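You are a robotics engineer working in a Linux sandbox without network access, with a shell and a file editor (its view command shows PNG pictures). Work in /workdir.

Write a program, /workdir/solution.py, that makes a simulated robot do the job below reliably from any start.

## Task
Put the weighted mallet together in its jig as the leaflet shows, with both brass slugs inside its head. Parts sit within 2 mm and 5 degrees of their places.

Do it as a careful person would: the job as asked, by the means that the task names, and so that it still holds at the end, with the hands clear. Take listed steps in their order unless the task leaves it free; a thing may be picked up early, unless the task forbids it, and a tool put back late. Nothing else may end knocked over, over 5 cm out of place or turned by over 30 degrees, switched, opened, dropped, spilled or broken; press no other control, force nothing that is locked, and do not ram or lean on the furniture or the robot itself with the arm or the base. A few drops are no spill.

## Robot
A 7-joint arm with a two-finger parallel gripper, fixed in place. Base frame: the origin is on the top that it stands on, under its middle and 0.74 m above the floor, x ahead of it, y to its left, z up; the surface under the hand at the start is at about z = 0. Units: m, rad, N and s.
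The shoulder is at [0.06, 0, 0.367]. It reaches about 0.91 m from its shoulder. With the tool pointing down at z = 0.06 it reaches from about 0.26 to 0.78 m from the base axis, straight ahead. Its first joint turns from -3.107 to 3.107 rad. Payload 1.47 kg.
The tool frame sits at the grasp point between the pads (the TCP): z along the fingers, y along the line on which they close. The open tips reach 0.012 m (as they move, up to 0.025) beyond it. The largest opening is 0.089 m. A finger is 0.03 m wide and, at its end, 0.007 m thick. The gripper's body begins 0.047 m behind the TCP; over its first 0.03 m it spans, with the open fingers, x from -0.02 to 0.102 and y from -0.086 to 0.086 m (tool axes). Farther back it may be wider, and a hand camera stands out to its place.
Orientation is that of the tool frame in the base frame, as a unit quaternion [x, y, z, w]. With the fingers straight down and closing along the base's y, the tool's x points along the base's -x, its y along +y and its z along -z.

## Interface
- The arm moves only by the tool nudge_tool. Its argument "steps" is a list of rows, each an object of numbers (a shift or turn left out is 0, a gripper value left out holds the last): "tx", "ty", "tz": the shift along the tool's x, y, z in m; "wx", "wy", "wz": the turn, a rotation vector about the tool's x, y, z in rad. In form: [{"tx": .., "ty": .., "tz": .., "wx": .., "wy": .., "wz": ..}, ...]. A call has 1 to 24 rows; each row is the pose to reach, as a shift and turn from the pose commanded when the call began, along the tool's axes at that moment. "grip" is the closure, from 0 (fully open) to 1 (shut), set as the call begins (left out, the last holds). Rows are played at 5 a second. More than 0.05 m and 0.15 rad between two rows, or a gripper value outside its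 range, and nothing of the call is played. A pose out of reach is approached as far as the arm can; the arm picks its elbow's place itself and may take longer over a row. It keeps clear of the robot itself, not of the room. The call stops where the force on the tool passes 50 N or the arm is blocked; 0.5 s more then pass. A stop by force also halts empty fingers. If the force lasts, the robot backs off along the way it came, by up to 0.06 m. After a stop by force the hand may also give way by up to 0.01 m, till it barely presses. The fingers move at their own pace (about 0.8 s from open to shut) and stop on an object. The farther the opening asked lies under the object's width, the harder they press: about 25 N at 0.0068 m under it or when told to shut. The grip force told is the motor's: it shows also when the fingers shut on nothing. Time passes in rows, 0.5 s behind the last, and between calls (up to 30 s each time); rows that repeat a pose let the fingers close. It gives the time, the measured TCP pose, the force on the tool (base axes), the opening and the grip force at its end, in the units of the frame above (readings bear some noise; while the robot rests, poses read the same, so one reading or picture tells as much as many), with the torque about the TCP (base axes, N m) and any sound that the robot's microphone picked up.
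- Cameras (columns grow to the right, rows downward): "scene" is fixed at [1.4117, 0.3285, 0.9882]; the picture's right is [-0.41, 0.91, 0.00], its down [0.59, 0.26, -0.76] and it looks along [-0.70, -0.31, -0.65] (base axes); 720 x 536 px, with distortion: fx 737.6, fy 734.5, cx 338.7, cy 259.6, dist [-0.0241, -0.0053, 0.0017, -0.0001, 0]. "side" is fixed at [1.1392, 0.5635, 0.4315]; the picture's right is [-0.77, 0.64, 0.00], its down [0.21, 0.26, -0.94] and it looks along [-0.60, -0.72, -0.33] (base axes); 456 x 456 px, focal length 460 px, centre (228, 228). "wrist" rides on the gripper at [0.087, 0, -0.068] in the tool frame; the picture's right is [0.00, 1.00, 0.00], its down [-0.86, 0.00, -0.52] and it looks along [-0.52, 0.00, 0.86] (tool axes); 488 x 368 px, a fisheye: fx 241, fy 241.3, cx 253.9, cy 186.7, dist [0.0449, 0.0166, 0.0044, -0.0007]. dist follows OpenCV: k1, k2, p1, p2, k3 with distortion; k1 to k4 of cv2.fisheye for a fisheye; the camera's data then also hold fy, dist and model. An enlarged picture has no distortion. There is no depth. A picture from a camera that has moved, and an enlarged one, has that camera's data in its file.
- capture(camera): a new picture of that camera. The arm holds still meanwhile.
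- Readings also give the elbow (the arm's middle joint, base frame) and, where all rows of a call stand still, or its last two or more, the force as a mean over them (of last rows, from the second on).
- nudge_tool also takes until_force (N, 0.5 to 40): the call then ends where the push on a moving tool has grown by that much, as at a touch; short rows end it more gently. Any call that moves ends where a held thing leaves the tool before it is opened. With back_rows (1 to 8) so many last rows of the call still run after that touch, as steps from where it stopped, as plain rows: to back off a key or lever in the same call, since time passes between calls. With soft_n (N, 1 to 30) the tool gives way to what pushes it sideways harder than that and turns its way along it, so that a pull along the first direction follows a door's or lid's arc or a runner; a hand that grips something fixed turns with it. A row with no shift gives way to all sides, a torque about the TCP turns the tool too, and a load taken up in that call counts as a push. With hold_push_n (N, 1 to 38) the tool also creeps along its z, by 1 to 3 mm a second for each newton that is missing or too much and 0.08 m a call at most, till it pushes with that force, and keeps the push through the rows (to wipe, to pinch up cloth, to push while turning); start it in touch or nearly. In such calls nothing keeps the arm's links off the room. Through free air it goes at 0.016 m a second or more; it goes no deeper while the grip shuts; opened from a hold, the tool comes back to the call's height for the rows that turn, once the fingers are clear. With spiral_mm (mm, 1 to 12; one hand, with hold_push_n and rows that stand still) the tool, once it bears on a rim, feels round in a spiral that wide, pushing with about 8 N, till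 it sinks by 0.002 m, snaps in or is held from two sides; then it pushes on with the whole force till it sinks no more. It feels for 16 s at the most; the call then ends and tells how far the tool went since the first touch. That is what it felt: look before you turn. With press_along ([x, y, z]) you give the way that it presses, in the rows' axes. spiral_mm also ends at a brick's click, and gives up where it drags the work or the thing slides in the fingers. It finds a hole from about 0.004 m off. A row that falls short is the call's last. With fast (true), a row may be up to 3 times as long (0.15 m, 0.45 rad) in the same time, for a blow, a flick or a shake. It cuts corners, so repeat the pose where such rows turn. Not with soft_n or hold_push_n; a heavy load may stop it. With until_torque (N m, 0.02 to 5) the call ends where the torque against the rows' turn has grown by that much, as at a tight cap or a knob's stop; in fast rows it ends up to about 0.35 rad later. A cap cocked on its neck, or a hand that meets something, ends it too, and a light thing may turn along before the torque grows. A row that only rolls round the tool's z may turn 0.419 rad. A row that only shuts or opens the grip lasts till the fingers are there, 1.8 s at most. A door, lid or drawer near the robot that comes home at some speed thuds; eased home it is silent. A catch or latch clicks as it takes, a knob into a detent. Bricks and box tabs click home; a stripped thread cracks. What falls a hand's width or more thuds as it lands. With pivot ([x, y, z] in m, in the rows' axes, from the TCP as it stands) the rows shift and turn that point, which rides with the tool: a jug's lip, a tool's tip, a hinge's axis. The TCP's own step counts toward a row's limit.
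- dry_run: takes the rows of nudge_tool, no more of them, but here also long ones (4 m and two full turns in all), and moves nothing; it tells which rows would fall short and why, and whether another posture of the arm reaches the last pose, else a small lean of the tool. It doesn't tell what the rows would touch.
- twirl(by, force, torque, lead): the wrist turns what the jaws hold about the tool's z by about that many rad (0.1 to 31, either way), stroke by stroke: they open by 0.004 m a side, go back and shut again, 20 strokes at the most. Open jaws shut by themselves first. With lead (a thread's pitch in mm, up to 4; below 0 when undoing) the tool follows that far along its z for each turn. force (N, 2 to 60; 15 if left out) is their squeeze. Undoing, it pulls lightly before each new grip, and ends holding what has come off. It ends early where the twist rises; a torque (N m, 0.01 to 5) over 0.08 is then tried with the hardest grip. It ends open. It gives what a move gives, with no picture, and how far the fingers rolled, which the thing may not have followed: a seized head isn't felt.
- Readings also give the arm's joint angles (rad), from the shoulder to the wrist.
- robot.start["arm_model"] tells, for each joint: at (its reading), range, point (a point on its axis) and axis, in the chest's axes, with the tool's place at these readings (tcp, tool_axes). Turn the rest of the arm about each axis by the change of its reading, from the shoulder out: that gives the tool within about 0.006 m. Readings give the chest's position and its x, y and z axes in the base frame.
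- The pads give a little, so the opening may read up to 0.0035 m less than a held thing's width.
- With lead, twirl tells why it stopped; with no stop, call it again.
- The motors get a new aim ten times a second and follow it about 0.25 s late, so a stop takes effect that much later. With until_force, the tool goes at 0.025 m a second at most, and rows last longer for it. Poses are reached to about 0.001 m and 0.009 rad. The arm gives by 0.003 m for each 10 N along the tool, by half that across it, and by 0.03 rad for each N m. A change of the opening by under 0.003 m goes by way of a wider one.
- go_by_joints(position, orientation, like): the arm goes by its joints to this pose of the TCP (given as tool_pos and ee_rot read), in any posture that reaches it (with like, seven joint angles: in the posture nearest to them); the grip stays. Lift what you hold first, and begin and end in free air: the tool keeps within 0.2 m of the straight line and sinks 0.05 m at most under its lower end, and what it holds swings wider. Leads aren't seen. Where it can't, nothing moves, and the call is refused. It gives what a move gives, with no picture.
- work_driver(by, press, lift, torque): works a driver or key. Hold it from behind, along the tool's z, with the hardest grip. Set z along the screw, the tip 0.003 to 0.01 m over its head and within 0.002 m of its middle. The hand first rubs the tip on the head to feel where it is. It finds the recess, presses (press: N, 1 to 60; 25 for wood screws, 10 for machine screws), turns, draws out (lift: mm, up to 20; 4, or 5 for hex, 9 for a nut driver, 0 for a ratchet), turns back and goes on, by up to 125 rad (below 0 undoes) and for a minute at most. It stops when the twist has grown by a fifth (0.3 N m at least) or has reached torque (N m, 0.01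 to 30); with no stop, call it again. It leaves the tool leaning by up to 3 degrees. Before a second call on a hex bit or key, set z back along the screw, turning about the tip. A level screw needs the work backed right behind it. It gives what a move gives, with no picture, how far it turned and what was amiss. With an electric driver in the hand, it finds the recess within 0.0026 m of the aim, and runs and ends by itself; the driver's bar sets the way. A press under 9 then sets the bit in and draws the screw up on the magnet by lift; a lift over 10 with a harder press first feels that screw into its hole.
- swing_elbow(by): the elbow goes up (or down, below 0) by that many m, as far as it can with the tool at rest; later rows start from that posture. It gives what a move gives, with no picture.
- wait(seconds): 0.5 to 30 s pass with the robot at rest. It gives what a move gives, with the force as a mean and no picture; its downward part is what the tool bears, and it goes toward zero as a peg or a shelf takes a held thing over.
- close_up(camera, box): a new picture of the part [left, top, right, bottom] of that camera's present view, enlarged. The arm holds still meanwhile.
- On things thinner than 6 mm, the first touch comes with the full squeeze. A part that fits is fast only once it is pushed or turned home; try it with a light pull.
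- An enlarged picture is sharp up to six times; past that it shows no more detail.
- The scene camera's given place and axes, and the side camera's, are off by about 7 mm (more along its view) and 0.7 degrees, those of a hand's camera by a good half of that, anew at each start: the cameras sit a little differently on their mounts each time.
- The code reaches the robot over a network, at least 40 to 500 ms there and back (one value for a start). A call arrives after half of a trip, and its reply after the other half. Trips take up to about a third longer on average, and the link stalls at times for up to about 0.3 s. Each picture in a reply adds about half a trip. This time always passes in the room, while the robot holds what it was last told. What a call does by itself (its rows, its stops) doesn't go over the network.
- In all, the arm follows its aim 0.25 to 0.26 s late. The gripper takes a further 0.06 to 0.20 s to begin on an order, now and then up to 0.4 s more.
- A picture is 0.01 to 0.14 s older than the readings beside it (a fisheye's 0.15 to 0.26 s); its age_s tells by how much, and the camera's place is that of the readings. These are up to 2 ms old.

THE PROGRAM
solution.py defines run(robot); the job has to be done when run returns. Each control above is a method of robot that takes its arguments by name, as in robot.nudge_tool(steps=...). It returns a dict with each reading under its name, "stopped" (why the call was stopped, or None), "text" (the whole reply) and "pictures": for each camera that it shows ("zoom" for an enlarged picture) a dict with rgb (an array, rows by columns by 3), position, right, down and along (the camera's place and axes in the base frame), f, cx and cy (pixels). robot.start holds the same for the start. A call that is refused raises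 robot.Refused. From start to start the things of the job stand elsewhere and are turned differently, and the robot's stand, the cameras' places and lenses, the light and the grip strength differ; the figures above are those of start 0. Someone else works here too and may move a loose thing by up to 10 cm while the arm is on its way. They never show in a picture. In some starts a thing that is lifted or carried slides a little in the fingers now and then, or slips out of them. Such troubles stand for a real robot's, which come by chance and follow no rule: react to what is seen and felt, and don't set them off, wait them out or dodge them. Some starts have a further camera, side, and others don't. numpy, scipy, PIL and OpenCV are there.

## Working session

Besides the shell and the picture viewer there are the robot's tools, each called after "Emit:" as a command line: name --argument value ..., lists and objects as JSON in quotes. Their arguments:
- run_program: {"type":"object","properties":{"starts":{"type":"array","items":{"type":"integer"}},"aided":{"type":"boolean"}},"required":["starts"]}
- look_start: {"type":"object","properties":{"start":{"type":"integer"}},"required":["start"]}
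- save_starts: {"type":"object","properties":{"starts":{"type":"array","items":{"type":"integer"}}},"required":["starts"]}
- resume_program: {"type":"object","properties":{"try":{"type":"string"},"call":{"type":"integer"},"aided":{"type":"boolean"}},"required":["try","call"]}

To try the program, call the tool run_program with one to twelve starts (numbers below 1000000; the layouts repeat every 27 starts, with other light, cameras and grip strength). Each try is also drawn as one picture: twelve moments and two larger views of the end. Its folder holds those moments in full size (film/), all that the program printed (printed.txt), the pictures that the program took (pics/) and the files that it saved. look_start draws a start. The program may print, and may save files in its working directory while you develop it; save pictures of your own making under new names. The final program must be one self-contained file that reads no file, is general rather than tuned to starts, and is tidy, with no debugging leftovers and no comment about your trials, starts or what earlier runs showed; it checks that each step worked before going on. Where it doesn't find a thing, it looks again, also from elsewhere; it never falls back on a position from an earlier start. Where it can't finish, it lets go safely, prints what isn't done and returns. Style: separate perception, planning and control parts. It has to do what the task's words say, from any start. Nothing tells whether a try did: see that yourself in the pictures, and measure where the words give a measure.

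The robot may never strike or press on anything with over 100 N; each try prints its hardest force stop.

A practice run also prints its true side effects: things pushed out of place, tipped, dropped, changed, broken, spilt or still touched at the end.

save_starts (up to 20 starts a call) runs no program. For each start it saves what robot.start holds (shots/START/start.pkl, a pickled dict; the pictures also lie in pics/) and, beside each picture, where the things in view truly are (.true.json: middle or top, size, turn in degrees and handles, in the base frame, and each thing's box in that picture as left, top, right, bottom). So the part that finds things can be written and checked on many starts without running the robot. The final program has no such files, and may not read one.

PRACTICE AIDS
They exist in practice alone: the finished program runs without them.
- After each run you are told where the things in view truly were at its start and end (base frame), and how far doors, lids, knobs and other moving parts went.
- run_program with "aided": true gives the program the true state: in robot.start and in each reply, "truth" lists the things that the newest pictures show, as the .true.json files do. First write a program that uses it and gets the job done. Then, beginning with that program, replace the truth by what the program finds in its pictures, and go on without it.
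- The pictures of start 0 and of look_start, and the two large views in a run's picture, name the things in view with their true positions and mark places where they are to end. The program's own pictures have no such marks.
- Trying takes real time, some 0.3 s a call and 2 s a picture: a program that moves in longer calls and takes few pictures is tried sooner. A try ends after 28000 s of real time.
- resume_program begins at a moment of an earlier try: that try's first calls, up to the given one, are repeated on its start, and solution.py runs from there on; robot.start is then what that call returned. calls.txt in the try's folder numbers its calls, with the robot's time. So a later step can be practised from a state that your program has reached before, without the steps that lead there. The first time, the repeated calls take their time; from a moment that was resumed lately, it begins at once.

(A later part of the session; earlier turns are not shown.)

```bash
cd /workdir && cat src/h_control.py
```

```text
# =============================================================================
# Control
# =============================================================================

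ROWS_PER_CALL = 24
ENTRY_GAP = 0.006       # a part is lined up this far above the point where it goes in
OVERTRAVEL = 0.0012     # a push aims this far beyond a part's seat
ENGAGED = 0.006         # a part that is in this deep is never pulled out again: it would take others along
TRIM_WITHIN = 0.0008    # the handle is set right till it is seen this near to its seat
PUSH_OFFSETS = 0.0012 * np.array([(0, 0)] * 3 + [(0, 1), (0, -1), (1, 0), (-1, 0), (1, 1), (-1, -1), (1, -1), (-1, 1)])


class OutOfReach(Trouble):
    """The arm can't go there."""


class Arm:
    """Moves the arm and the fingers. Every move is taken from the measured pose."""

    def __init__(self, robot):
        self.robot = robot
        self._read(robot.start)

    def _read(self, reply):
        self.pose = pose_of(reply['tool_pos'], Rotation.from_quat(reply['ee_rot']).as_matrix())
        self.joints = np.array(reply['joint angles'])
        self.opening = reply['gripper_width']
        self.force = np.array(reply.get('mean force', reply['ft_force']))
        self.stopped = reply['stopped']

    def _call(self, control, **arguments):
        try:
            self._read(getattr(self.robot, control)(**arguments))
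        except self.robot.Refused as refusal:
            raise OutOfReach(f'the robot refused a move ({refusal})') from None

    def _rows(self, poses):
        twists = [twist_to(np.eye(4), inverse(self.pose) @ pose) for pose in poses]
        return [dict(zip(('tx', 'ty', 'tz', 'wx', 'wy', 'wz'), map(float, twist))) for twist in twists]

    def _steps(self, corners, step):
        poses = []
        for a, b in zip([self.pose] + corners, corners):
            distance, angle = gap(a, b)
            count = int(max(distance / step, angle / 0.1)) + 1
            poses += [nudged(a, twist_to(a, b) * (k + 1) / count) for k in range(count)]
        return poses

    def can_follow(self, corners):
        return 'would fall short' not in self.robot.dry_run(steps=self._rows(corners))

    def glide(self, corners, step=0.02, **options):
        """Goes along straight lines through the poses; tells whether it got to the last without a stop."""
        poses = self._steps(list(corners), step)
        poses.append(poses[-1])
        for first in range(0, len(poses), ROWS_PER_CALL):
            some = poses[first:first + ROWS_PER_CALL]
            self._call('nudge_tool', steps=self._rows(some), **options)
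            if self.stopped:
                return False
            if not is_near(self.pose, some[-1], 0.007, 0.07):
                raise OutOfReach('the arm fell short of its aim')
        return True

    def go_by_joints(self, pose, joints):
        self._call('go_by_joints', position=pose[:3, 3].tolist(), like=joints.tolist(),
                   orientation=Rotation.from_matrix(pose[:3, :3]).as_quat().tolist())

    def spiral_down(self, force):
        """Feels round for a gap under what is held, and pushes it in with that force."""
        self._call('nudge_tool', steps=[{'tz': 0.0}] * 3, hold_push_n=force, spiral_mm=5,
                   press_along=(-self.pose[2, :3]).tolist())

    def set_opening(self, opening):
        """Opens the fingers that wide; with 0 they grip as hard as they can."""
        self._call('nudge_tool', steps=[{'tz': 0.0}], grip=float(np.clip(1 - opening / FULL_OPENING, 0, 1)))

    def rest(self):
        self._call('wait', seconds=0.5)

    def holds(self, width):
        return max(width - 0.0055, 0.004) < self.opening < width + 0.004


@dataclass
class Load:
    """A part in the hand."""
    shape: Shape
    pose: np.ndarray        # in the tool's frame
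    width: float

    def hold(self):
        return Hold(inverse(self.pose), self.width, RELEASE_PLAY)


class Hand:
    """Gets about, takes parts and puts them down, and notices when one leaves the fingers."""

    def __init__(self, arm, eyes, planner, world):
        self.arm, self.eyes, self.planner, self.world = arm, eyes, planner, world
        self.load = None
        self.way_out = []       # poses that lead back up from where the hand is at work

    # ---- getting about

    def balls(self):
        """What the hand takes up, with its load."""
        hand = hand_balls(self.arm.opening)
        return np.vstack([hand, part_balls(self.load.shape, self.load.pose)]) if self.load else hand

    def travel(self, pose, joints):
        route = self.planner.route(self.arm.joints, joints, self.balls())
        if route is None:
            raise OutOfReach('there is no free way')
        for posture in self.planner.stages(self.arm.joints, route)[:-1]:
            self._go(posture)
        self._go(joints, pose)
        self.arm.rest()
        self.check_load()

    def _go(self, joints, pose=None, halvings=3):
        """Goes one stage; if the robot refuses it, in two halves."""
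        try:
            self.arm.go_by_joints(self.planner.kinematics.forward(joints)[0][0] if pose is None else pose, joints)
        except OutOfReach:
            if not halvings:
                raise
            self._go((self.arm.joints + joints) / 2, None, halvings - 1)
            self._go(joints, pose, halvings - 1)
        self._check_move()

    def move(self, poses, step=0.012):
        self.arm.glide(poses, step)
        self._check_move()

    def feel(self, pose, step, force):
        """Goes towards the pose till it meets that force; tells whether it got there."""
        arrived = self.arm.glide([pose], step, until_force=force)
        self.check_load()
        return arrived

    def back_out(self):
        """Goes back up to where the hand can travel."""
        ahead = [pose for pose in self.way_out if pose[2, 3] > self.arm.pose[2, 3] + 0.002]
        if ahead:
            self.move(ahead)
        self.way_out = []

    def _check_move(self):
        self.check_load()
        if self.arm.stopped:
            raise Trouble(f'the arm was stopped ({self.arm.stopped})')

    def check_load(self):
        if self.load and not self.arm.holds(self.load.width):
            shape = self.load.shape
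            self.world.fallen, self.load = Thing(shape, self.arm.pose @ self.load.pose), None
            raise Trouble(f'the {shape.name} has left the fingers')

    # ---- taking a part

    def take(self, thing, pick):
        """Picks a part up; False if that has to be planned anew. A way that has failed is not tried again."""
        try:
            return self._take(thing, pick)
        finally:
            if not self.load:
                self.planner.barred.append(pick.path[2])

    def _take(self, thing, pick):
        self.arm.set_opening(pick.hold.opening)
        self._come_to(pick)
        wide = self.eyes.wide()
        self.eyes.scan(wide)
        if thing not in self.world.loose or not self.eyes.measure(thing, wide):
            self.world.forget(thing)
            return False
        pick = self.planner.access(thing.shape, self.planner.berth_of(thing), pick.hold,
                                   Room.of(self.world, but=[thing]), self.arm.joints)
        if pick and not is_near(pick.path[0], self.arm.pose, 0.035, 0.3):
            self._come_to(pick)
        if not pick or not self._can_follow(pick):
            return False
        self.move([pick.path[0]], 0.02)
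        try:
            self._grasp(thing.shape, pick)
        except Trouble:
            self.world.forget(thing)
            raise
        self.world.loose.remove(thing)
        self._leave(pick)
        return True

    def _come_to(self, access):
        try:
            self.travel(access.path[0], access.joints)
        except OutOfReach:
            self.planner.barred.append(access.path[2])
            raise

    def _can_follow(self, access):
        works = self.arm.can_follow(access.path)
        if not works:
            self.planner.barred.append(access.path[2])
        return works

    def _grasp(self, shape, pick):
        """Goes down from hovering and shuts the fingers on the part."""
        arm, hold, (hover, entry, grasp) = self.arm, pick.hold, pick.path
        self.way_out = [entry, hover]
        if not (self.feel(entry, 0.006, 4) and self.feel(grasp, 0.005, 4)) and gap(arm.pose, grasp)[0] > 0.0015:
            raise Trouble(f'the fingers met something on their way to the {shape.name}')
        in_hand = inverse(arm.pose) @ pick.part
        arm.set_opening(0)
        if not arm.holds(hold.width):
            arm.set_opening(hold.opening)
            raise Trouble(f'the fingers did not close on the {shape.name}')
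        self.load, self.world.fallen = Load(shape, squared(in_hand, hold), hold.width), None

    def _leave(self, access):
        """Leaves a berth by the way that was planned, taken from where the hand is."""
        self.way_out = list(access.path_to(self.arm.pose)[1::-1])
        self.back_out()

    # ---- putting a part down

    def access_to(self, berth):
        """The way to bring the load to the berth as it is held, or None."""
        return self.planner.access(self.load.shape, berth, self.load.hold(), Room.of(self.world), self.arm.joints)

    def see_load(self):
        """Measures how the load sits in the fingers. A rod can only slide along itself, which does no harm."""
        pose = None if self.load.shape.is_round else self.eyes.held(self.load.shape, self.load.pose)
        if pose is not None:
            self.load.pose = pose

    def bring(self, berth):
        """Carries the load to hover over the berth; gives the access, or None if it can't get there as it is held."""
        for _ in range(4):
            place, planned = self.access_to(berth), self.load.pose
            if not place:
                return None
            self._come_to(place)
            self.see_load()
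            if is_near(planned, self.load.pose, 0.003, 0.06) and self._can_follow(place):
                self.way_out = list(place.path[1::-1])
                return place
        return None

    def tool_for(self, pose):
        """The tool's pose that puts the load at this one."""
        return self.load.shape.nearest_turn(pose, self.arm.pose @ self.load.pose) @ inverse(self.load.pose)

    def let_go(self, place, slide=0.0):
        """Opens the fingers, draws them back along themselves by the slide, and leaves."""
        self.arm.set_opening(self.load.hold().opening)
        self.load = None
        if slide:
            self.move([self.arm.pose @ pose_of(-Z * slide)], 0.004)
        self._leave(place)

    def put_down(self, spot, drop=0.0):
        """Lays the load on the bench, letting go that far over it; tells whether it could get there."""
        berth = Berth(shifted(spot.pose, Z * drop))
        shape, place = self.load.shape, self.bring(berth)
        if place:
            self.move([self.tool_for(shifted(berth.pose, Z * berth.rise))])
            self.feel(self.tool_for(shifted(berth.pose, -Z * 0.002)), 0.002, 3)
            (self.world.gone if spot.is_tipped else self.world.loose).append(Thing(shape, spot.pose, 0.004))
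            self.let_go(place, 0.028 * spot.is_tipped)
        return place is not None

    def lay_aside(self):
        """Lays the load on a free spot of the bench; failing that, sets it down gently where the hand is."""
        thing = Thing(self.load.shape, self.arm.pose @ self.load.pose)
        for rest in thing.shape.rests:
            spots = list(itertools.islice(self.planner.free_spots(thing, rest, self.eyes.is_bench), 40))
            if any(self.put_down(spot, drop) for drop in (0, 0.005) for spot in spots):
                return
        self.way_out = [self.arm.pose]
        self.feel(shifted(self.arm.pose, -Z * (thing.shape.lowest(self.arm.pose @ self.load.pose) + 0.002)), 0.003, 3)
        self.arm.set_opening(self.load.hold().opening)
        self.world.fallen, self.load = thing, None
        self.back_out()

    def insert(self, step, berth):
        """Puts the load into its berth in the jig; tells whether it went in as it is held."""
        place = self.bring(berth)
        if not place:
            return False
        push_in, set_free = (self._lever_in, self._trim) if step.shape is HANDLE else (self._push_in, self._set_free)
        if not push_in(step, berth):
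            self.back_out()
            return False
        set_free(step, berth, place)
        return True

    def _line_up(self, berth):
        self.move([self.tool_for(shifted(berth.pose, Z * berth.rise))])
        self.see_load()

    def _rise_to(self, level):
        self.move([shifted(self.arm.pose, Z * (level - self.arm.pose[2, 3]))])

    def _push_in(self, step, berth):
        """Lowers a part onto its dowels or into its hole; where it catches, it is tried again a little aside."""
        for offset in PUSH_OFFSETS:
            self._line_up(berth)
            home = self.tool_for(berth.pose @ flat_pose(*offset, 0))
            self._push(step, home, berth.rise)
            if self._height_over(berth) < max(step.depth - ENGAGED, 0.004):
                return True
            self._rise_to(home[2, 3] + berth.rise)
        return False

    def _push(self, step, home, rise):
        """One push from above. A dowel that catches turns in the fingers, so it is eased into the hole's mouth."""
        self.move([shifted(home, Z * rise)])
        if step.shape is not DOWEL or self.feel(shifted(home, Z * step.depth / 2), 0.001, step.force / 2):
            self.feel(shifted(home, -Z * OVERTRAVEL * (not step.drop)), 0.002, step.force)
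        self.see_load()

    def _lever_in(self, step, berth):
        """Lowers the handle's neck between the cores.

        A neck that catches turns the handle in the fingers till its tail is on the jig's rest. From then
        on the push bears on the neck, which can feel for the gap, and the hand's height tells how far in it is.
        """
        self._line_up(berth)
        home = self.tool_for(berth.pose)
        in_level = home[2, 3] + 0.0025
        for _ in range(3):
            self.move([shifted(home, Z * berth.rise)])
            self.feel(shifted(home, -Z * OVERTRAVEL), 0.002, step.force)
            if self.arm.pose[2, 3] > in_level:
                self.arm.spiral_down(step.force)
                self.check_load()
            if self.arm.pose[2, 3] <= in_level:
                self.see_load()
                return True
            self._rise_to(home[2, 3] + berth.rise)
        self.see_load()
        return False

    def _set_free(self, step, berth, place):
        """Slides the load to the middle of its play and lets go; gives the tool's pose at that moment."""
        for _ in range(0 if step.shape.is_round else 5):
            if np.hypot(*twist_to(self.arm.pose, self.tool_for(berth.pose))[:2]) > 0.0005:
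                self.feel(self.tool_for(berth.pose), 0.002, 6)
        tool, self.world.fallen = self.arm.pose, Thing(step.shape, shifted(berth.pose, -Z * step.drop))
        self.let_go(place)
        return tool

    def _trim(self, step, berth, place):
        """Sets the handle free. As it has much play, it is then measured and, if need be, slid on by what it lacks."""
        hold = self.load.hold()
        tool = self._set_free(step, berth, place)
        for _ in range(3):
            pose = self.eyes.seated(step.shape, berth.pose)
            if pose is None or gap(pose, berth.pose)[0] < TRIM_WITHIN:
                return
            hold.pose = inverse(pose) @ tool
            self._grasp(step.shape, replace(place, hold=hold, part=pose, path=place.path_to(tool)))
            tool = self._set_free(step, berth, place)

    def _height_over(self, berth):
        """How far the load's highest corner is above the place that it has at the berth."""
        shape = self.load.shape
        pose = shape.nearest_turn(self.arm.pose @ self.load.pose, berth.pose)
        return np.max(moved(pose, shape.corners)[:, 2] - moved(berth.pose, shape.corners)[:, 2])


def squared(in_hand, hold):
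    """A part's pose in the tool's frame, once the pads have centred it and turned it flat to them."""
    if not hold.is_square:
        return in_hand
    planned = inverse(hold.pose)
    return nudged(planned, twist_to(planned, in_hand) * (1, 0, 1, 0, 1, 0))
```

```bash
cd /workdir && cat src/i_job.py && cat src/e_eyes.py
```

```text
# =============================================================================
# The job
# =============================================================================

@dataclass(eq=False)
class Step:
    """One part of the mallet."""
    name: str
    shape: Shape
    place: tuple            # in the jig's frame
    depth: float            # how deep the hand puts it in
    force: float            # how hard it may be pushed
    mate: Shape = None      # what it joins
    drop: float = 0.0       # how far it slides on by itself


SIDES = (('right', -1), ('left', 1))
CORE_Y = HOLE_Y + 0.0004    # the cores are set at the outer end of their play, which leaves the handle most room
STEPS = [Step('lower cheek', CHEEK, (0, 0, 0.02), 0.008, 10),
         *(Step(f'{end} {side} dowel', DOWEL, (a * HOLE_X, b * HOLE_Y, 0.04), 0.016, 14, CHEEK)
           for side, b in SIDES for end, a in (('front', -1), ('rear', 1))),
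         *(Step(f'{side} core', CORE, (0, b * CORE_Y, 0.04), 0.04, 12, CHEEK) for side, b in SIDES),
         *(Step(f'{side} slug', SLUG, (0, b * CORE_Y, 0.0395), 0.011, 10, CORE, drop=0.013) for side, b in SIDES),
         Step('handle', HANDLE, (NECK_TO_MIDDLE, 0, 0.04), 0.024, 14),
         Step('upper cheek', CHEEK, (0, 0, 0.06), 0.016, 15)]
TALLEST_PART = 0.068
MATE_PLAY = 0.0007


class Scout:
    """Takes the hand's camera to where it sees what is wanted."""

    def __init__(self, hand):
        self.hand, self.arm, self.eyes, self.planner, self.world = hand, hand.arm, hand.eyes, hand.planner, hand.world

    def look_at(self, point, heights, unlike=()):
        """Goes to where the camera sees the point, turned away from the poses in unlike; gives the view or None."""
        def cost(lookout):
            turned = min([gap(lookout.pose, pose)[1] for pose in unlike] + [1.6])
            return lookout.cost + 0.6 * distance_of(self.arm.joints, lookout.joints) - 3 * turned

        for lookout in sorted(self.planner.lookouts(point, heights), key=cost)[:4]:
            with suppress(OutOfReach):
                self.hand.travel(lookout.pose, lookout.joints)
                if self.arm.opening < FULL_OPENING - 0.005:
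                    self.arm.set_opening(FULL_OPENING)
                return self.eyes.wide()
        return None

    def look_round(self, point, heights, count):
        """Views of a point from several sides."""
        visited = []
        for _ in range(count):
            view = self.look_at(point, heights, visited)
            if view is None:
                return
            visited.append(self.arm.pose)
            yield view

    def survey(self):
        """Finds the jig and what stands round it, and learns how the hand's camera sits."""
        world, eyes, arm = self.world, self.eyes, self.arm
        self.hand.move([shifted(arm.pose, Z * max(0.335 - arm.pose[2, 3], 0.0))], 0.02)
        if world.jig is None:
            self._spot_jig()
        is_plain, views = eyes.spot_backdrop(eyes.overviews), []
        for view in self.look_round(moved(world.jig, (0.06, 0, 0.02)), (0.4, 0.45), 4):
            eyes.sight_jig(view)
            eyes.scan(eyes.corrected(view))
            views.append(view)
            is_plain = is_plain or eyes.spot_backdrop(eyes.overviews + [eyes.corrected(view) for view in views])
        eyes.overviews += [eyes.corrected(view) for view in views]
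        is_plain = eyes.spot_backdrop(views + [eyes.first['scene']])
        world.backdrop_doubt, world.cruise_level = 0.008 if is_plain else 0.03, TALLEST_PART + 0.004
        for view in self.look_round(moved(world.jig, (0, 0, 0.02)), (0.19,), 3):
            eyes.sight_jig(view)
            eyes.scan(eyes.corrected(view))
        if eyes.mount_doubt > 0.002:
            raise Trouble('the jig could not be measured')

    def _spot_jig(self):
        """Finds the jig in the first pictures or, failing that, from high above the bench."""
        eyes = self.eyes
        if eyes.spot_jig(eyes.overviews):
            return
        for angle in np.array([0, 45, -45, 90, -90]) * DEG:
            view = self.look_at(moved(flat_pose(*SHOULDER[:2], 0, angle), 0.42 * X), (0.42, 0.47))
            if view and eyes.spot_jig([view, eyes.wide('scene')]):
                return
        raise Trouble('the jig is not to be seen')

    def find(self, shape):
        """The loose parts of this shape, those nearest to the jig's head first; searches if none is known."""
        world = self.world
        if not world.loose_of(shape):
            places = [thing.position for thing in world.gone if thing.shape is shape]
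            self.search(shape, places[-1] if places else world.jig[:3, 3])
        return sorted(world.loose_of(shape), key=lambda thing: np.linalg.norm(thing.position - world.jig[:3, 3]))

    def search(self, shape, start):
        """Looks for one more part of this shape, first about the start and then all over the bench."""
        world, eyes = self.world, self.eyes
        missing, examined = world.missing(shape), []
        for view in self._sweep(start * (1, 1, 0) + Z * 0.015, 0.3 if shape is HANDLE else 0.25):
            eyes.scan(view)
            for place in eyes.suspects(shape, view)[:3]:
                if world.missing(shape) == missing and all(np.linalg.norm(place - other) > 0.03 for other in examined):
                    examined.append(place)
                    self.examine(shape, place)
            if world.missing(shape) < missing:
                return
        raise Trouble(f'the {shape.name} is not to be seen')

    def _sweep(self, start, height):
        """Views of the start from two sides, those of the fixed cameras, and then views of the rest of the bench."""
        unseen = self.eyes.bench_points()
        views = itertools.chain(self.look_round(start, (height, height + 0.08), 2),
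                                (self.eyes.wide(camera) for camera in self.eyes.first if camera != 'wrist'))
        for _ in range(40):
            view = next(views, None)
            if view is None and len(unseen):
                point = unseen[np.linalg.norm(unseen - start, axis=1).argmin()]
                unseen = unseen[np.linalg.norm(unseen - point, axis=1) > 0.05]
                view = self.look_at(point, (0.25, 0.33))
            if view and len(unseen):
                is_close = np.linalg.norm(unseen - view.eye, axis=1) < 0.45
                unseen = unseen[~(is_close & view.shows(unseen, self.world.blinds(), border=25))]
            if view:
                yield view

    def examine(self, shape, place):
        """Looks from several sides at what may be a part; if it is one, it is entered."""
        views = []
        for _ in self.look_round(place, (0.25, 0.32) if shape is HANDLE else (0.19, 0.26), 4):
            views += filter(None, [self.eyes.around(shape, place)])
            thing = self.eyes.fallen(shape, place, views) if len(views) > 2 else None
            if thing:
                self.world.loose.append(thing)
                return


class Job:
    def __init__(self, robot):
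        self.world, arm = World(), Arm(robot)
        kinematics = Kinematics(robot.start)
        self.eyes = Eyes(robot, arm, kinematics, self.world)
        self.planner = Planner(kinematics, self.world)
        self.hand = Hand(arm, self.eyes, self.planner, self.world)
        self.scout = Scout(self.hand)
        self.done = {}          # for each step that is done, its part

    def run(self):
        self.persist('jig', self.scout.survey, tries=3)
        for step in STEPS:
            self.persist(step.name, lambda: self.build(step))

    def persist(self, name, action, tries=14):
        for _ in range(tries):
            try:
                self.hand.back_out()
                return action()
            except Trouble as trouble:
                print(f'{name}: {trouble}')
        raise Trouble(f'gave up on the {name}')

    def finish(self):
        """Leaves the hand empty and clear of the work."""
        with suppress(Trouble):
            self.persist('hand', self._clear_hand, tries=3)
        left = [step.name for step in STEPS if step not in self.done]
        print(f'Not done: {", ".join(left)}.' if left else 'The mallet is put together.')

    def _clear_hand(self):
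        if self.hand.load:
            self.hand.lay_aside()
        if self.world.jig is not None:
            self.scout.look_at(moved(self.world.jig, (0.06, 0, 0.02)), (0.3, 0.4))

    def seat_of(self, step):
        return self.world.jig @ pose_of(step.place)

    def berth_of(self, step):
        """Where the hand lets go of a part: at its seat, moved by as much as its mate was seen to be."""
        leads = [thing.position - self.seat_of(other)[:3, 3] for other, thing in self.done.items()
                 if other.shape is step.mate and other.place[1] * step.place[1] >= 0]
        lead = np.clip(sum(leads, np.zeros(3)), -MATE_PLAY, MATE_PLAY) * (1, 1, 0)
        return Berth(shifted(self.seat_of(step), lead + Z * step.drop), step.depth + ENTRY_GAP)

    def build(self, step):
        """Puts one part in, and ends only when it has been seen to be home."""
        if self.world.fallen:
            self.account_for(self.world.fallen, step)
        if step in self.done:
            return
        berth = self.berth_of(step)
        if not self.hand.load:
            self.fetch(step.shape, berth)
        if not self.hand.insert(step, berth):
            self.hand.lay_aside()
            raise Trouble(f'the {step.shape.name} does not go in as it is held')
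        if not self.confirm(step):
            self.account_for(self.world.fallen, step)
        if step not in self.done:
            raise Trouble(f'the {step.shape.name} is not home')

    def confirm(self, step):
        """Looks whether a step's part is home; if so, the step is done."""
        pose = self.eyes.seated(step.shape, self.seat_of(step))
        if pose is not None and is_home(step.shape, pose, self.seat_of(step)):
            self.enter(step, Thing(step.shape, pose))
        return step in self.done

    def enter(self, step, thing):
        self.done[step], self.world.fallen = thing, None
        self.world.built.append(thing)

    def account_for(self, fallen, step):
        """Finds a part that has left the hand: in a seat that is open to it, or else lying somewhere."""
        world, shape = self.world, fallen.shape
        alike = itertools.takewhile(lambda other: other.shape is shape, STEPS[STEPS.index(step):])
        near = [other for other in alike if other not in self.done and gap(self.seat_of(other), fallen.pose)[0] < 0.13]
        if near:
            middle = np.mean([self.seat_of(other)[:3, 3] for other in near], 0)
            for _ in self.scout.look_round(middle, (0.17, 0.22), 3):
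                if any(self.confirm(other) for other in near):
                    return
        known = world.loose_of(shape)
        self.scout.search(shape, fallen.position)
        world.fallen = None
        thing = next(thing for thing in world.loose_of(shape) if thing not in known)
        for other in near:
            if is_home(shape, thing.pose, self.seat_of(other)):
                world.loose.remove(thing)
                self.enter(other, thing)

    def fetch(self, shape, berth):
        """Ends with a part of this shape in the hand, held so that it can be put down at the berth."""
        for _ in range(6):
            thing, pick, spot = self.choose(shape, berth)
            if self.hand.take(thing, pick):
                if not spot:
                    return
                if not self.hand.put_down(spot):
                    self.hand.lay_aside()
                    break
        raise Trouble(f'the {shape.name} could not be taken')

    def choose(self, shape, berth):
        """A part, the way to take it, and the spot on which it has to be taken anew, if it has."""
        for thing in self.scout.find(shape):
            plan, spot = self.planner.move(thing, berth), None
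            if not plan:
                plan, spot = self.planner.detour(thing, berth, self.eyes.is_bench)
            if plan:
                return thing, plan[0], spot
        self.planner.barred.clear()
        self.world.forget(self.scout.find(shape)[0])
        raise Trouble(f'there is no way to take the {shape.name}')


def run(robot):
    job = Job(robot)
    try:
        job.run()
    except Trouble as trouble:
        print(f'Stopped: {trouble}.')
    finally:
        job.finish()
# =============================================================================
# Perception: using the cameras and keeping the world up to date
# =============================================================================

class Eyes:
    """Takes pictures and enters what they show into the world. It never moves the arm."""

    def __init__(self, robot, arm, kinematics, world):
        self.robot, self.arm, self.kinematics, self.world = robot, arm, kinematics, world
        self.mount, self.mount_doubt = np.eye(4), 0.012
        self.sightings = []
        self.tints = {}
        self.first = {camera: self._view(camera, picture) for camera, picture in robot.start['pictures'].items()}
        self.overviews = list(self.first.values())

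    # ---- pictures

    def _view(self, camera, picture, is_enlarged=False):
        """A view from a picture. A camera's first few wide pictures tell its colour cast."""
        given = self.arm.pose @ CAMERA_MOUNT
        _, centres, radii = self.kinematics.link_balls(self.arm.joints)
        blinds = STAND + [Box(pose_of(centre), np.zeros(3), 0.85 * radius) for centre, radius in zip(centres[0], radii)]
        blinds += [box.at(self.arm.pose) for box in hand_blinds(self.arm.opening)]
        if camera == 'wrist':
            view = View(picture, given @ self.mount @ inverse(given), blinds, self.mount_doubt)
        else:
            view = View(picture, np.eye(4), [box.grown(0.01) for box in blinds], 0.025)
        if not is_enlarged and len(self.tints.setdefault(camera, [])) < 5:
            self.tints[camera].append(view.bench_tint())
        view.camera, view.is_enlarged = camera, is_enlarged
        view.balance(np.median(self.tints[camera], 0))
        return view

    def wide(self, camera='wrist'):
        return self._view(camera, self.robot.capture(camera=camera)['pictures'][camera])

    def corrected(self, view):
        """A wide view of the hand's camera, set right by what is now known of its mount."""
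        view.pose, view.doubt = view.given_pose @ self.mount, self.mount_doubt
        return view

    def close(self, points, camera='wrist', margin=0.008):
        """An enlarged view of these points, or None if they are outside the camera's picture."""
        lens = copy.copy(self.first[camera])
        if camera == 'wrist':
            lens.pose = self.arm.pose @ CAMERA_MOUNT @ self.mount
        size = np.array([lens.width, lens.height])
        pixels = lens.project(points)
        low, high = np.clip(pixels.min(0), 0, size), np.clip(pixels.max(0), 0, size)
        if np.any(high - low < 1):
            return None
        half = np.max(high - low) / 2 + margin * lens.focal[0] / np.linalg.norm(points.mean(0) - lens.eye)
        half = np.minimum(max(half, 36), size / 2)
        middle = np.clip((low + high) / 2, half, size - half)
        box = [int(value) for value in np.r_[middle - half, middle + half]]
        return self._view(camera, self.robot.close_up(camera=camera, box=box)['pictures']['zoom'], is_enlarged=True)

    # ---- the jig and its surroundings

    def spot_jig(self, views):
        pose, score = max((find_jig(view) for view in views), key=lambda found: found[1])
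        if score > 0.3:
            self.world.jig = pose
        return score > 0.3

    def spot_backdrop(self, views):
        """Enters wall and leaflet; tells whether the leaflet's outline was plain to see."""
        near = [view for view in views if view.doubt < 0.01]
        fit = find_leaflet(near if len(near) > 2 else views, self.world.jig)
        is_plain = fit.count > 60 and fit.support > 0.4
        if is_plain or self.world.leaflet is None:
            wall = find_wall(views, fit.pose) if is_plain else None
            self.world.leaflet, self.world.wall = fit.pose, nearest_wall(fit.pose) if wall is None else wall
        return is_plain

    def sight_jig(self, wide):
        """Measures the jig from the present pose, and from all such views the hand camera's mount."""
        guess = self.world.jig
        if not self.sightings:
            found, score = find_jig(wide)
            guess = found if score > 0.3 else guess
        corners = moved(guess, STOPS.corners)
        views = [wide] + list(filter(None, [self.close(corners[:-8], margin=0.02)]))
        blinds = self.world.backdrop() + [box for thing in self.world.things() for box in thing.boxes()]
        guess = fit_resting(STOPS, guess, views, 0.004 + self.mount_doubt, blinds).pose
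        fit = fit_outline(STOPS, guess, views, [0.02] * 3 + [0.05] * 3, blinds=blinds, reach=0.004)
        if fit.count < 80 or fit.support < 0.5:
            return False
        self.sightings.append((wide.given_pose, wide.pose, fit))
        self.mount, self.world.jig, doubt = solve_mount(self.sightings, self.world.jig)
        self.mount_doubt = min(2.5 * doubt, 0.012)
        return True

    def is_bench(self, points):
        """At which of these points the overviews showed bench."""
        return sum((2 * view.looks(points, 'bench') - 1) * view.shows(points, self.world.backdrop())
                   for view in self.overviews) > 0

    def bench_points(self):
        """Points just over the bench and the jig, all over the part of it where the job's things may lie."""
        steps = np.arange(-0.88, 0.89, 0.04)
        points = np.array([point for point in grid(steps, steps, [0]) + SHOULDER * (1, 1, 0)
                           if self.world.is_workplace(point)])
        is_bench = self.is_bench(points)
        points = points[np.linalg.norm(points[:, None] - points[is_bench], axis=2).min(1) < 0.06] + Z * 0.016
        return points[np.min([box.distance(points) for box in STAND + self.world.backdrop()], axis=0) > 0.02]

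    # ---- the loose things

    def scan(self, view):
        """Checks the known things against a wide view, and enters those that it newly shows."""
        world = self.world
        for thing in filter(None, [world.rack] + world.loose):
            if view.camera == 'wrist' and not self._is_still_there(thing, view):
                world.forget(thing)
        wanted = [shape for shape in (CHEEK, CORE, HANDLE, SLUG, DOWEL)
                  if world.missing(shape) and not (world.fallen and world.fallen.shape is shape)]
        if DOWEL in wanted:
            self._enter_dowels(view)
        for shape in wanted:
            if shape is not DOWEL:
                self._enter_parts(shape, view)

    def _is_still_there(self, thing, view):
        """Whether the view leaves a thing standing, if not quite where it was; it is moved if it shows it better."""
        distance = np.linalg.norm(thing.position - view.eye)
        blinds, doubt = self.world.blinds(but=[thing]), view.doubt + 0.006 * distance
        share, seen = presence(view, thing.shape, thing.pose, blinds)
        if thing.shape.size.min() * view.focal[0] / distance < 9 or seen < 0.4:
            return True
        if share > 0.8 and (doubt > thing.doubt or len(self.world.companions(thing)) > 1):
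            return True
        fit = fit_resting(thing.shape, thing.pose, [view], 0.005 + thing.doubt + view.doubt, blinds)
        if presence(view, thing.shape, fit.pose, blinds)[0] < 0.6:
            return False
        if fit.support > 0.5 and thing is not self.world.rack:
            thing.pose, thing.doubt = fit.pose, doubt
        return True

    def _enter_dowels(self, view):
        """Finds the rack if need be, and the dowels that stand in it."""
        world = self.world
        pose = world.rack.pose if world.rack else spot_rack(view, world)
        if pose is None or not view.shows(pose[:3, 3], world.backdrop())[0]:
            return
        rack = world.rack or Thing(RACK, pose, 0.01)
        slots = [slot for slot in RACK_SLOTS if all(gap(pose @ slot, thing.pose)[0] > 0.02 for thing in world.loose)]
        if world.rack and not any(presence(view, DOWEL, pose @ slot, rack.boxes())[0] > 0.3 for slot in slots):
            return
        close = self.close(moved(pose, np.vstack([RACK.corners, RACK.corners + Z * 0.04])), view.camera, 0.02)
        if close is None:
            return
        dowels = [box for slot in RACK_SLOTS for box in DOWEL.boxes_at(pose @ slot)]
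        fit = fit_resting(RACK, pose, [close], 0.012, world.blinds(but=[rack]) + dowels)
        if fit.count < 20 or fit.support < 0.35:
            return
        rack.pose, rack.doubt = fit.pose, view.doubt + 0.006 * np.linalg.norm(rack.position - view.eye)
        for slot in slots:
            blinds = world.blinds(but=[rack]) + rack.boxes()
            fit = fit_resting(DOWEL, rack.pose @ slot, [close], 0.006, blinds)
            share, seen = presence(close, DOWEL, fit.pose, blinds)
            if share > 0.7 and seen > 0.4 and gap(fit.pose, rack.pose @ slot)[0] < 0.008 and world.missing(DOWEL):
                world.rack = rack
                world.loose.append(Thing(DOWEL, fit.pose, rack.doubt))

    def _enter_parts(self, shape, view):
        world = self.world
        blobs = [blob for blob in blobs_in(view, shape, world) if stands_free(view, shape, blob.place, world)]
        for blob in sorted(blobs, key=lambda blob: np.linalg.norm(blob.place - view.eye))[:6]:
            if not world.missing(shape):
                break
            if np.count_nonzero(blob.mask) > 400 and match_blob(view, shape, blob, world)[1] < 0.45:
                continue
            outline = np.argwhere(blob.mask & ~ndimage.binary_erosion(blob.mask))[:, ::-1]
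            close = self.close(view.on_level(outline, blob.place[2]), view.camera, 0.015)
            pose, score = self._best_match(shape, close, blob.place)
            if score > 0.72 and (shape is not HANDLE or shows_end(close, pose, world.blinds())):
                world.loose.append(Thing(shape, pose, view.doubt + 0.004 * np.linalg.norm(blob.place - view.eye)))

    def _best_match(self, shape, view, place, but=()):
        blobs = [] if view is None else blobs_in(view, shape, self.world, but)
        return max((match_blob(view, shape, blob, self.world, but) for blob in blobs
                    if np.linalg.norm((blob.place - place)[:2]) < 0.015 + shape.size.max() / 3),
                   key=lambda match: match[1], default=(None, 0.0))

    def measure(self, thing, wide):
        """Takes a loose part's exact pose from close by; tells whether that worked."""
        shape, blinds = thing.shape, self.world.blinds(but=[thing])
        close = self.close(moved(thing.pose, shape.corners), margin=0.012)
        if close is None:
            return False
        views = [close, wide] if shape.size.max() > 0.1 else [close]
        fit = fit_resting(shape, thing.pose, views, 0.004 + thing.doubt, blinds)
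        if fit.support < 0.7 and not self.world.is_racked(thing):
            pose, score = self._best_match(shape, views[-1], thing.position, but=[thing])
            if score > 0.6:
                fit = max(fit, fit_resting(shape, pose, views, 0.004, blinds), key=lambda option: option.support)
        if fit.count < 20 or fit.support < 0.5 or presence(close, shape, fit.pose, blinds)[0] < 0.7:
            share, seen = presence(close, shape, thing.pose, blinds)
            return thing.doubt <= self.mount_doubt and (share > 0.85 or seen < 0.2)
        by = fit.pose[:3, 3] - thing.position
        for other in self.world.companions(thing):
            other.pose, other.doubt = shifted(other.pose, by), min(other.doubt, 0.002)
        thing.pose, thing.doubt = fit.pose, self.mount_doubt
        return True

    def suspects(self, shape, wide):
        """The places at which a wide view shows something of the shape's colour that is not known."""
        blobs = blobs_in(wide, shape, self.world, least=0.15)
        return [blob.place for blob in sorted(blobs, key=lambda blob: -blob.area)
                if stands_free(wide, shape, blob.place, self.world)]

    def around(self, shape, place):
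        """An enlarged view of all that a part lying about this place can cover."""
        reach = shape.size.max() / 2 + 0.02
        return self.close(place + np.vstack([circle(reach, 0), circle(reach, 0.05)]))

    def fallen(self, shape, place, views):
        """The part that lies about this place, however tilted; or None."""
        fit = fit_fallen(shape, place, views, self.world)
        shares, seen = np.array([presence(view, shape, fit.pose, self.world.blinds()) for view in views]).T
        if fit.count < 50 or fit.support < 0.55 or shares @ seen < 0.7 * seen.sum() or shape.lowest(fit.pose) < -0.0025:
            return None
        return Thing(shape, fit.pose, self.mount_doubt)

    # ---- parts in the hand and in the jig

    def _views_of(self, shape, pose):
        close = self.close(moved(pose, shape.corners), margin=0.012)
        return [] if close is None else [close, self.wide()] if shape.size.max() > 0.1 else [close]

    def held(self, shape, in_hand):
        """The pose in the tool's frame of the part that is held about so, or None if it isn't to be made out."""
        tool = self.arm.pose
        views = self._views_of(shape, tool @ in_hand)
        if not views:
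            return None
        fit = fit_held(shape, tool @ in_hand, tool[:3, :3], views, self.world)
        return inverse(tool) @ fit.pose if fit.count >= 20 and fit.support > 0.45 else None

    def seated(self, shape, seat):
        """The pose of the part that sits at or close by this seat in the jig, or None if there is none."""
        views = self._views_of(shape, seat)
        return fit_seated(shape, seat, views, self.world) if views else None
```

```bash
cd /workdir && cat src/a_geometry.py src/b_models.py
```

```text
"""Puts the weighted mallet together in its jig, in the order of the leaflet:
lower cheek, four dowels, two cores, two brass slugs, handle, upper cheek.

The file has five parts: geometry and the models of the things, perception,
planning, control, and the job that joins them. Poses are 4 x 4 matrices in the
base frame; units are m, rad and N.
"""
import copy
import functools
import itertools
from contextlib import suppress
from dataclasses import dataclass, field, replace

import cv2
import numpy as np
from scipy import ndimage
from scipy.optimize import least_squares
from scipy.sparse.csgraph import dijkstra
from scipy.spatial.transform import Rotation

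# =============================================================================
# Geometry
# =============================================================================

X, Y, Z = np.eye(3)
DEG = np.pi / 180


class Trouble(Exception):
    """A step did not work out."""


def unit(v):
    v = np.asarray(v, float)
    return v / np.maximum(np.linalg.norm(v, axis=-1, keepdims=True), 1e-12)


def turn(vector):
    """The rotation matrix of a rotation vector."""
    return Rotation.from_rotvec(vector).as_matrix()


def turn_of(matrix):
    """The rotation vector of a rotation matrix."""
    return Rotation.from_matrix(matrix).as_rotvec()


def swing_between(a, b):
    """The least rotation that takes one direction to another."""
    axis = np.cross(a, b)
    return turn(unit(axis) * np.arctan2(np.linalg.norm(axis), a @ b))


def pose_of(position=(0, 0, 0), rotation=np.eye(3)):
    pose = np.eye(4)
    pose[:3, :3], pose[:3, 3] = rotation, position
    return pose


def flat_pose(x, y, z, yaw=0.0):
    return pose_of((x, y, z), turn(Z * yaw))


def inverse(pose):
    return pose_of(-pose[:3, :3].T @ pose[:3, 3], pose[:3, :3].T)


def moved(pose, points):
    return np.asarray(points) @ pose[:3, :3].T + pose[:3, 3]


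def shifted(pose, by):
    return pose_of(pose[:3, 3] + by, pose[:3, :3])


def nudged(pose, twist):
    """The pose shifted and turned about its own origin, along the outer axes."""
    return pose_of(pose[:3, 3] + twist[:3], turn(twist[3:]) @ pose[:3, :3])


def scattered(poses, twists, axes=np.eye(3)):
    """Each of many poses nudged by its own twist, along the given axes."""
    result = poses.copy()
    result[:, :3, 3] += twists[:, :3] @ axes.T
    result[:, :3, :3] = turn(twists[:, 3:] @ axes.T) @ poses[:, :3, :3]
    return result


def twist_to(start, end):
    """The twist that nudges start to end."""
    return np.r_[end[:3, 3] - start[:3, 3], turn_of(end[:3, :3] @ start[:3, :3].T)]


def gap(a, b):
    """Distance and angle between two poses."""
    twist = twist_to(a, b)
    return np.linalg.norm(twist[:3]), np.linalg.norm(twist[3:])


def is_near(a, b, distance, angle):
    """Whether two poses lie within that distance and that angle of each other."""
    return bool(np.all(np.array(gap(a, b)) < (distance, angle)))


def yaw_of(pose):
    return np.arctan2(pose[1, 0], pose[0, 0])


def upmost_axis(pose):
    """That one of a pose's own axes, or their opposites, which points most nearly up."""
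    nearest = np.abs(pose[2, :3]).argmax()
    return np.eye(3)[nearest] * np.sign(pose[2, nearest])


def grid(*ranges):
    """All combinations of the given values, one to a row."""
    return np.array(list(itertools.product(*ranges)), float)


@dataclass
class Box:
    """A box; with a rounding, the space within that distance of it."""
    pose: np.ndarray
    half: np.ndarray
    rounding: float = 0.0

    @staticmethod
    def between(low, high, rounding=0.0):
        low, high = np.array(low, float), np.array(high, float)
        return Box(pose_of((low + high) / 2), np.abs(high - low) / 2, rounding)

    def at(self, pose):
        return Box(pose @ self.pose, self.half, self.rounding)

    def grown(self, by):
        return Box(self.pose, self.half, self.rounding + by)

    def widened(self, by):
        """Grown on its level only."""
        return Box(self.pose, self.half + by * (1 - np.abs(self.pose[2, :3])), self.rounding)

    def corners(self):
        return moved(self.pose, grid(*[(-1, 1)] * 3) * (self.half + self.rounding))

    def distance(self, points):
        """Signed distance of the points from the box."""
        over = np.abs((points - self.pose[:3, 3]) @ self.pose[:3, :3]) - self.half
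        outside = np.maximum(over, 0)
        return (np.sqrt(np.einsum('...i,...i', outside, outside)) - self.rounding
                + np.minimum(np.maximum(np.maximum(over[..., 0], over[..., 1]), over[..., 2]), 0))


def hidden(eye, points, boxes):
    """Which points lie behind one of the boxes, seen from the eye."""
    result = np.zeros(len(points), bool)
    if not len(boxes):
        return result
    poses, halves = np.array([box.pose for box in boxes]), np.array([box.half + box.rounding for box in boxes])
    distances = np.linalg.norm(points - eye, axis=1)
    rays, middles = (points - eye) / distances[:, None], poses[:, :3, 3] - eye
    aside = np.sum(middles ** 2, axis=1) - np.maximum(rays @ middles.T, 0) ** 2
    ray, box = np.nonzero(aside < np.sum(halves ** 2, axis=1))
    middle = np.einsum('bi,bij->bj', middles, poses[:, :3, :3])[box]
    way = np.einsum('ni,nij->nj', rays[ray], poses[box, :3, :3]) + 1e-12
    a, b = (middle - halves[box]) / way, (middle + halves[box]) / way
    enter, leave = np.minimum(a, b).max(1), np.maximum(a, b).min(1)
    result[ray[(enter < leave) & (enter > 0) & (enter < distances[ray] - 0.002)]] = True
    return result
# =============================================================================
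# Models of the things
# =============================================================================

HALF_TURNS = [np.eye(3)] + [turn(axis * np.pi) for axis in (X, Y, Z)]
ROD_TURNS = [flip @ turn(Z * angle) for flip in HALF_TURNS[:2] for angle in np.arange(24) * 15 * DEG]
COUNTERSINK = 0.001


def circle(radius, level, count=24):
    angles = np.arange(count) * 2 * np.pi / count
    return np.column_stack([radius * np.cos(angles), radius * np.sin(angles), np.full(count, level)])


def block(low, high):
    return Box.between(low, high).corners()


def rod(radius, length, bevel):
    return np.vstack([circle(r, side * z) for side in (-1, 1)
                      for r, z in ((radius, length / 2 - bevel), (radius - bevel, length / 2))])


def bar(stations, height=0.024, bevel=0.0013):
    """A piece with bevelled edges whose half widths are given at stations along x."""
    ends = {stations[0][0]: bevel, stations[-1][0]: -bevel}
    return [point for x, half in stations for a in (-1, 1) for b in (-1, 1)
            for point in ((x, a * half, b * (height / 2 - bevel)),
                          (x + ends.get(x, 0), a * (half - bevel), b * height / 2))]


def post(x, y, radius, low, high):
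    """A box that is rounded into an upright rod."""
    return Box.between((x, y, low + radius / 2), (x, y, high - radius / 2), radius)


class Shape:
    """A thing made of convex pieces, with round holes through it along its z.

    turns are the rotations that leave it looking the same; lies are the ways, other than
    upright, in which it can come to rest; waist is its size where it is gripped; haze is
    how unsharp its outline looks.
    """

    def __init__(self, name, colour, pieces, holes=(), boxes=None, turns=(np.eye(3),), lies=(), waist=None,
                 haze=0.0001):
        self.name, self.colour, self.haze = name, colour, haze
        self.turns = [pose_of(rotation=rotation) for rotation in turns]
        self.rests = [np.eye(3)] + [turn(axis * np.pi / 2) for axis in lies]
        self.is_round = len(turns) > 4
        groups = [np.asarray(piece, float) for piece in pieces]
        low, high = np.vstack(groups).min(0), np.vstack(groups).max(0)
        self.size = high - low
        self.waist = self.size if waist is None else np.array(waist)
        self.boxes = boxes or [Box.between(group.min(0), group.max(0)) for group in groups]
        shares = grid(*[np.linspace(-0.6, 0.6, 5)] * 2, (0.3, 0.8))
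        inside = np.vstack([moved(box.pose, shares * (box.half + box.rounding)) for box in self.boxes])
        sides = []
        for x, y, radius in holes:
            inside = inside[np.hypot(inside[:, 0] - x, inside[:, 1] - y) > radius + 0.004]
            for side, level in ((1, high[2] - COUNTERSINK), (-1, low[2] + COUNTERSINK)):
                groups.append(circle(radius, level)[::side] + (x, y, 0))
                sides.append(side)
        self.corners, self.inside = np.vstack(groups), inside
        indices = np.split(np.arange(len(self.corners)), np.cumsum([len(group) for group in groups])[:-1])
        self.pieces = indices[:len(pieces)]
        self.rims = list(zip(indices[len(pieces):], sides))

    def boxes_at(self, pose):
        return [box.at(pose) for box in self.boxes]

    def extent(self, axis):
        """The size where it is gripped, along one of its own axes."""
        return abs(self.waist @ axis)

    def rest_of(self, pose):
        """The way of resting that is nearest to this pose."""
        return max(self.rests, key=lambda rest: abs(rest[2] @ pose[2, :3]))

    def lowest(self, pose):
        return moved(pose, self.corners)[:, 2].min()

    def nearest_turn(self, pose, wanted):
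        """The pose among those that look like this one which is turned least from the wanted one."""
        if self.is_round:
            axis = pose[:3, 2] * (1 if pose[:3, 2] @ wanted[:3, 2] >= 0 else -1)
            return pose_of(pose[:3, 3], swing_between(wanted[:3, 2], axis) @ wanted[:3, :3])
        return min((pose @ same for same in self.turns), key=lambda option: gap(option, wanted)[1])


# The jig's frame lies on the bench under the middle of the head, with x along the handle.
JIG_TOP = 0.012
HOLE_X, HOLE_Y = 0.0185, 0.0385
NECK_TO_MIDDLE = 0.1015
RACK_SLOTS = [pose_of((x, 0, 0.022)) for x in (-0.063, -0.021, 0.021, 0.063)]


def _stops():
    profile = [(0, 0.0117), (0.0097, 0.0117), (0.0097, 0.0201), (0.002, 0.0201), (0, 0.0175)]
    for a, b in grid((-1, 1), (-1, 1)):
        yield [(a * (0.0287 + u), b * y, z) for u, z in profile for y in (0.0452, 0.0729)]
        yield [(a * x, b * (0.0632 + u), z) for u, z in profile for x in (0.0127, 0.0287)]


STOPS = Shape('jig', 'blue', [*_stops(), block((0.2253, -0.029, JIG_TOP), (0.2493, 0.029, 0.029))])
JIG_PLATE = Shape('jig plate', 'grey', [block((-0.0545, -0.0845, 0), (0.2645, 0.0845, JIG_TOP))])
RACK = Shape('rack', 'grey', [block((-0.085, -0.022, -0.011), (0.085, 0.022, 0.011))], turns=HALF_TURNS[::3])
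CHEEK = Shape('cheek', 'walnut', [block((-0.028, -0.0625, -0.008), (0.028, 0.0625, 0.008))],
              [(a * HOLE_X, b * HOLE_Y, 0.0053) for a in (-1, 1) for b in (-1, 1)], turns=HALF_TURNS, lies=[Y])
CORE = Shape('core', 'red', [block((-0.028, -0.024, -0.012), (0.028, 0.024, 0.012))],
             [(-HOLE_X, 0, 0.0053), (HOLE_X, 0, 0.0053), (0, 0, 0.0094)], turns=HALF_TURNS, lies=[X, Y])
DOWEL = Shape('dowel', 'maple', [rod(0.005, 0.056, 0.0013)], boxes=[post(0, 0, 0.005, -0.027, 0.027)],
              turns=ROD_TURNS, lies=[Y])
SLUG = Shape('slug', 'brass', [rod(0.009, 0.023, 0.001)], boxes=[post(0, 0, 0.009, -0.009, 0.009)],
             turns=ROD_TURNS, lies=[Y], haze=0.00025)
HANDLE = Shape('handle', 'maple',
               [bar([(-0.1435, 0.0163), (-0.1404, 0.0188), (-0.131, 0.0188)]),
                bar([(-0.136, 0.0137), (-0.0673, 0.0137)]),
                bar([(-0.0721, 0.0187), (-0.0617, 0.0187), (-0.0267, 0.0133)]),
                bar([(-0.0287, 0.0133), (0.0475, 0.0138)]),
                bar([(0.0455, 0.0138), (0.1235, 0.0173), (0.1384, 0.0158), (0.1435, 0.0109)])],
               turns=HALF_TURNS[:2], lies=[X], waist=(0.287, 0.0274, 0.024))
PART_COUNTS = {CHEEK: 2, DOWEL: 4, CORE: 2, SLUG: 2, HANDLE: 1}

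# The leaflet is a board that leans back on a foot, facing its frame's -y.
BOARD_POSE = pose_of((0, -0.0945, 0.001), turn(X * 60 * DEG))
BOARD = Box.between((-0.21, 0, -0.002), (0.21, 0.304, 0.002)).at(BOARD_POSE)
LEAFLET = Shape('leaflet', 'grey', [BOARD.corners()],
                boxes=[BOARD, Box.between((-0.21, -0.0965, 0), (0.21, 0.0965, 0.004)),
                       Box.between((-0.17, 0, 0), (0.17, 0.09, 0.16))])
LEAFLET_TOP = BOARD.corners()[:, 2].max()
WALL = Box.between((-2, 0, -0.1), (2, 0.3, 2))

# The robot's own stand: plate, pedestal, pole and the column of the arm.
SHOULDER = np.array([0.06, 0, 0.367])
FARTHEST = 0.93     # nothing beyond this distance from the shoulder belongs to the job
STAND = [Box.between((-0.135, -0.135, 0.065), (0.135, 0.21, 0.1)),
         Box.between((-0.075, -0.075, 0), (0.075, 0.075, 0.02), 0.035),
         post(-0.1, 0.17, 0.045, 0.1, 0.13), post(-0.1, 0.17, 0.03, 0.1, 1.5),
         post(0.06, 0, 0.063, 0.1, 0.42)]

# The hand, in the tool's frame.
CAMERA_MOUNT = pose_of((0.0866, 0, -0.0673), np.column_stack([Y, unit((-0.8557, 0, -0.5175)),
                                                              unit((-0.5175, 0, 0.8557))]))
FULL_OPENING = 0.089
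PAD_HALF_WIDTH, PAD_LENGTH, PAD_THICKNESS = 0.015, 0.037, 0.007


def tip_reach(opening):
    """How far the finger tips reach beyond the TCP; they swing on links 55 mm long."""
    return np.sqrt(0.055 ** 2 - (opening / 2 - 0.009) ** 2) - 0.03


def hand_blinds(opening):
    """Boxes round what the hand hides from its own camera."""
    half, tip = opening / 2, tip_reach(opening)
    boxes = [Box.between((-0.025, -0.09, -0.15), (0.021, 0.09, -0.046))]
    for side in (-1, 1):
        boxes += [Box.between((-0.016, side * (half - 0.0006), -0.05), (0.016, side * (half + 0.008), tip + 0.001)),
                  Box.between((-0.01, side * half, -0.05), (0.01, side * (half + 0.015), tip - 0.008)),
                  Box.between((-0.015, side * half * 0.6, -0.05), (0.015, side * (half + 0.035), tip - 0.04))]
    return boxes


@dataclass(eq=False)
class Thing:
    shape: Shape
    pose: np.ndarray
    doubt: float = 0.0      # how far off the pose may be

    @property
    def position(self):
        return self.pose[:3, 3]

    def boxes(self):
        return self.shape.boxes_at(self.pose)


@dataclass
class Berth:
    """A place of a part, and how far the part has to rise straight up to be free of it."""
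    pose: np.ndarray
    rise: float = 0.008

    @property
    def is_tipped(self):
        """Whether a part that is let go here will topple."""
        return np.abs(self.pose[2, :3]).max() < 0.9


class World:
    """Where everything is, as far as is known."""

    def __init__(self):
        self.jig = self.leaflet = self.wall = None
        self.backdrop_doubt = 0.05
        self.cruise_level = LEAFLET_TOP + 0.02      # the hand and what it carries travel above this
        self.rack = None
        self.loose = []
        self.built = []
        self.gone = []          # parts that are no longer where they were seen
        self.fallen = None      # a part that has left the hand and has not been seen since, as it was last known

    def fixtures(self):
        return STOPS.boxes_at(self.jig) + JIG_PLATE.boxes_at(self.jig) if self.jig is not None else []

    def backdrop(self):
        boxes = LEAFLET.boxes_at(self.leaflet) if self.leaflet is not None else []
        return boxes + ([WALL.at(self.wall)] if self.wall is not None else [])

    def things(self, but=()):
        return [thing for thing in self.loose + self.built + [self.rack] if thing and thing not in but]

    def blinds(self, but=()):
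        """What may hide something from a camera."""
        return self.backdrop() + self.fixtures() + [box for thing in self.things(but) for box in thing.boxes()]

    def loose_of(self, shape):
        return [thing for thing in self.loose if thing.shape is shape]

    def missing(self, shape):
        return PART_COUNTS[shape] - sum(thing.shape is shape for thing in self.loose + self.built)

    def floor_under(self, point):
        """The level of the bench, or of the jig's plate, at this point."""
        on_jig = self.jig is not None and JIG_PLATE.boxes_at(self.jig)[0].distance(np.r_[point[:2], 0.005]) < 0
        return JIG_TOP if on_jig else 0.0

    def is_racked(self, thing):
        return (thing.shape is DOWEL and self.rack is not None and abs(thing.pose[2, 2]) > 0.9
                and self.rack.boxes()[0].distance(thing.position) < 0.018)

    def companions(self, thing):
        """The thing and those that move with it."""
        racked = [other for other in self.loose if self.is_racked(other)]
        return racked + [self.rack] if self.rack and thing in racked + [self.rack] else [thing]

    def forget(self, thing):
        """Strikes out a thing that is not where it was thought to be."""
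        gone = self.companions(thing)
        self.gone += [other for other in self.loose if other in gone]
        self.loose = [other for other in self.loose if other not in gone]
        self.rack = None if self.rack in gone else self.rack

    def is_workplace(self, point):
        """Whether a part of the job may lie at this point."""
        return (np.linalg.norm(point[:2] - SHOULDER[:2]) < FARTHEST and np.linalg.norm(point - self.jig[:3, 3]) < 0.9
                and (self.wall is None or moved(inverse(self.wall), point)[1] < 0))
```

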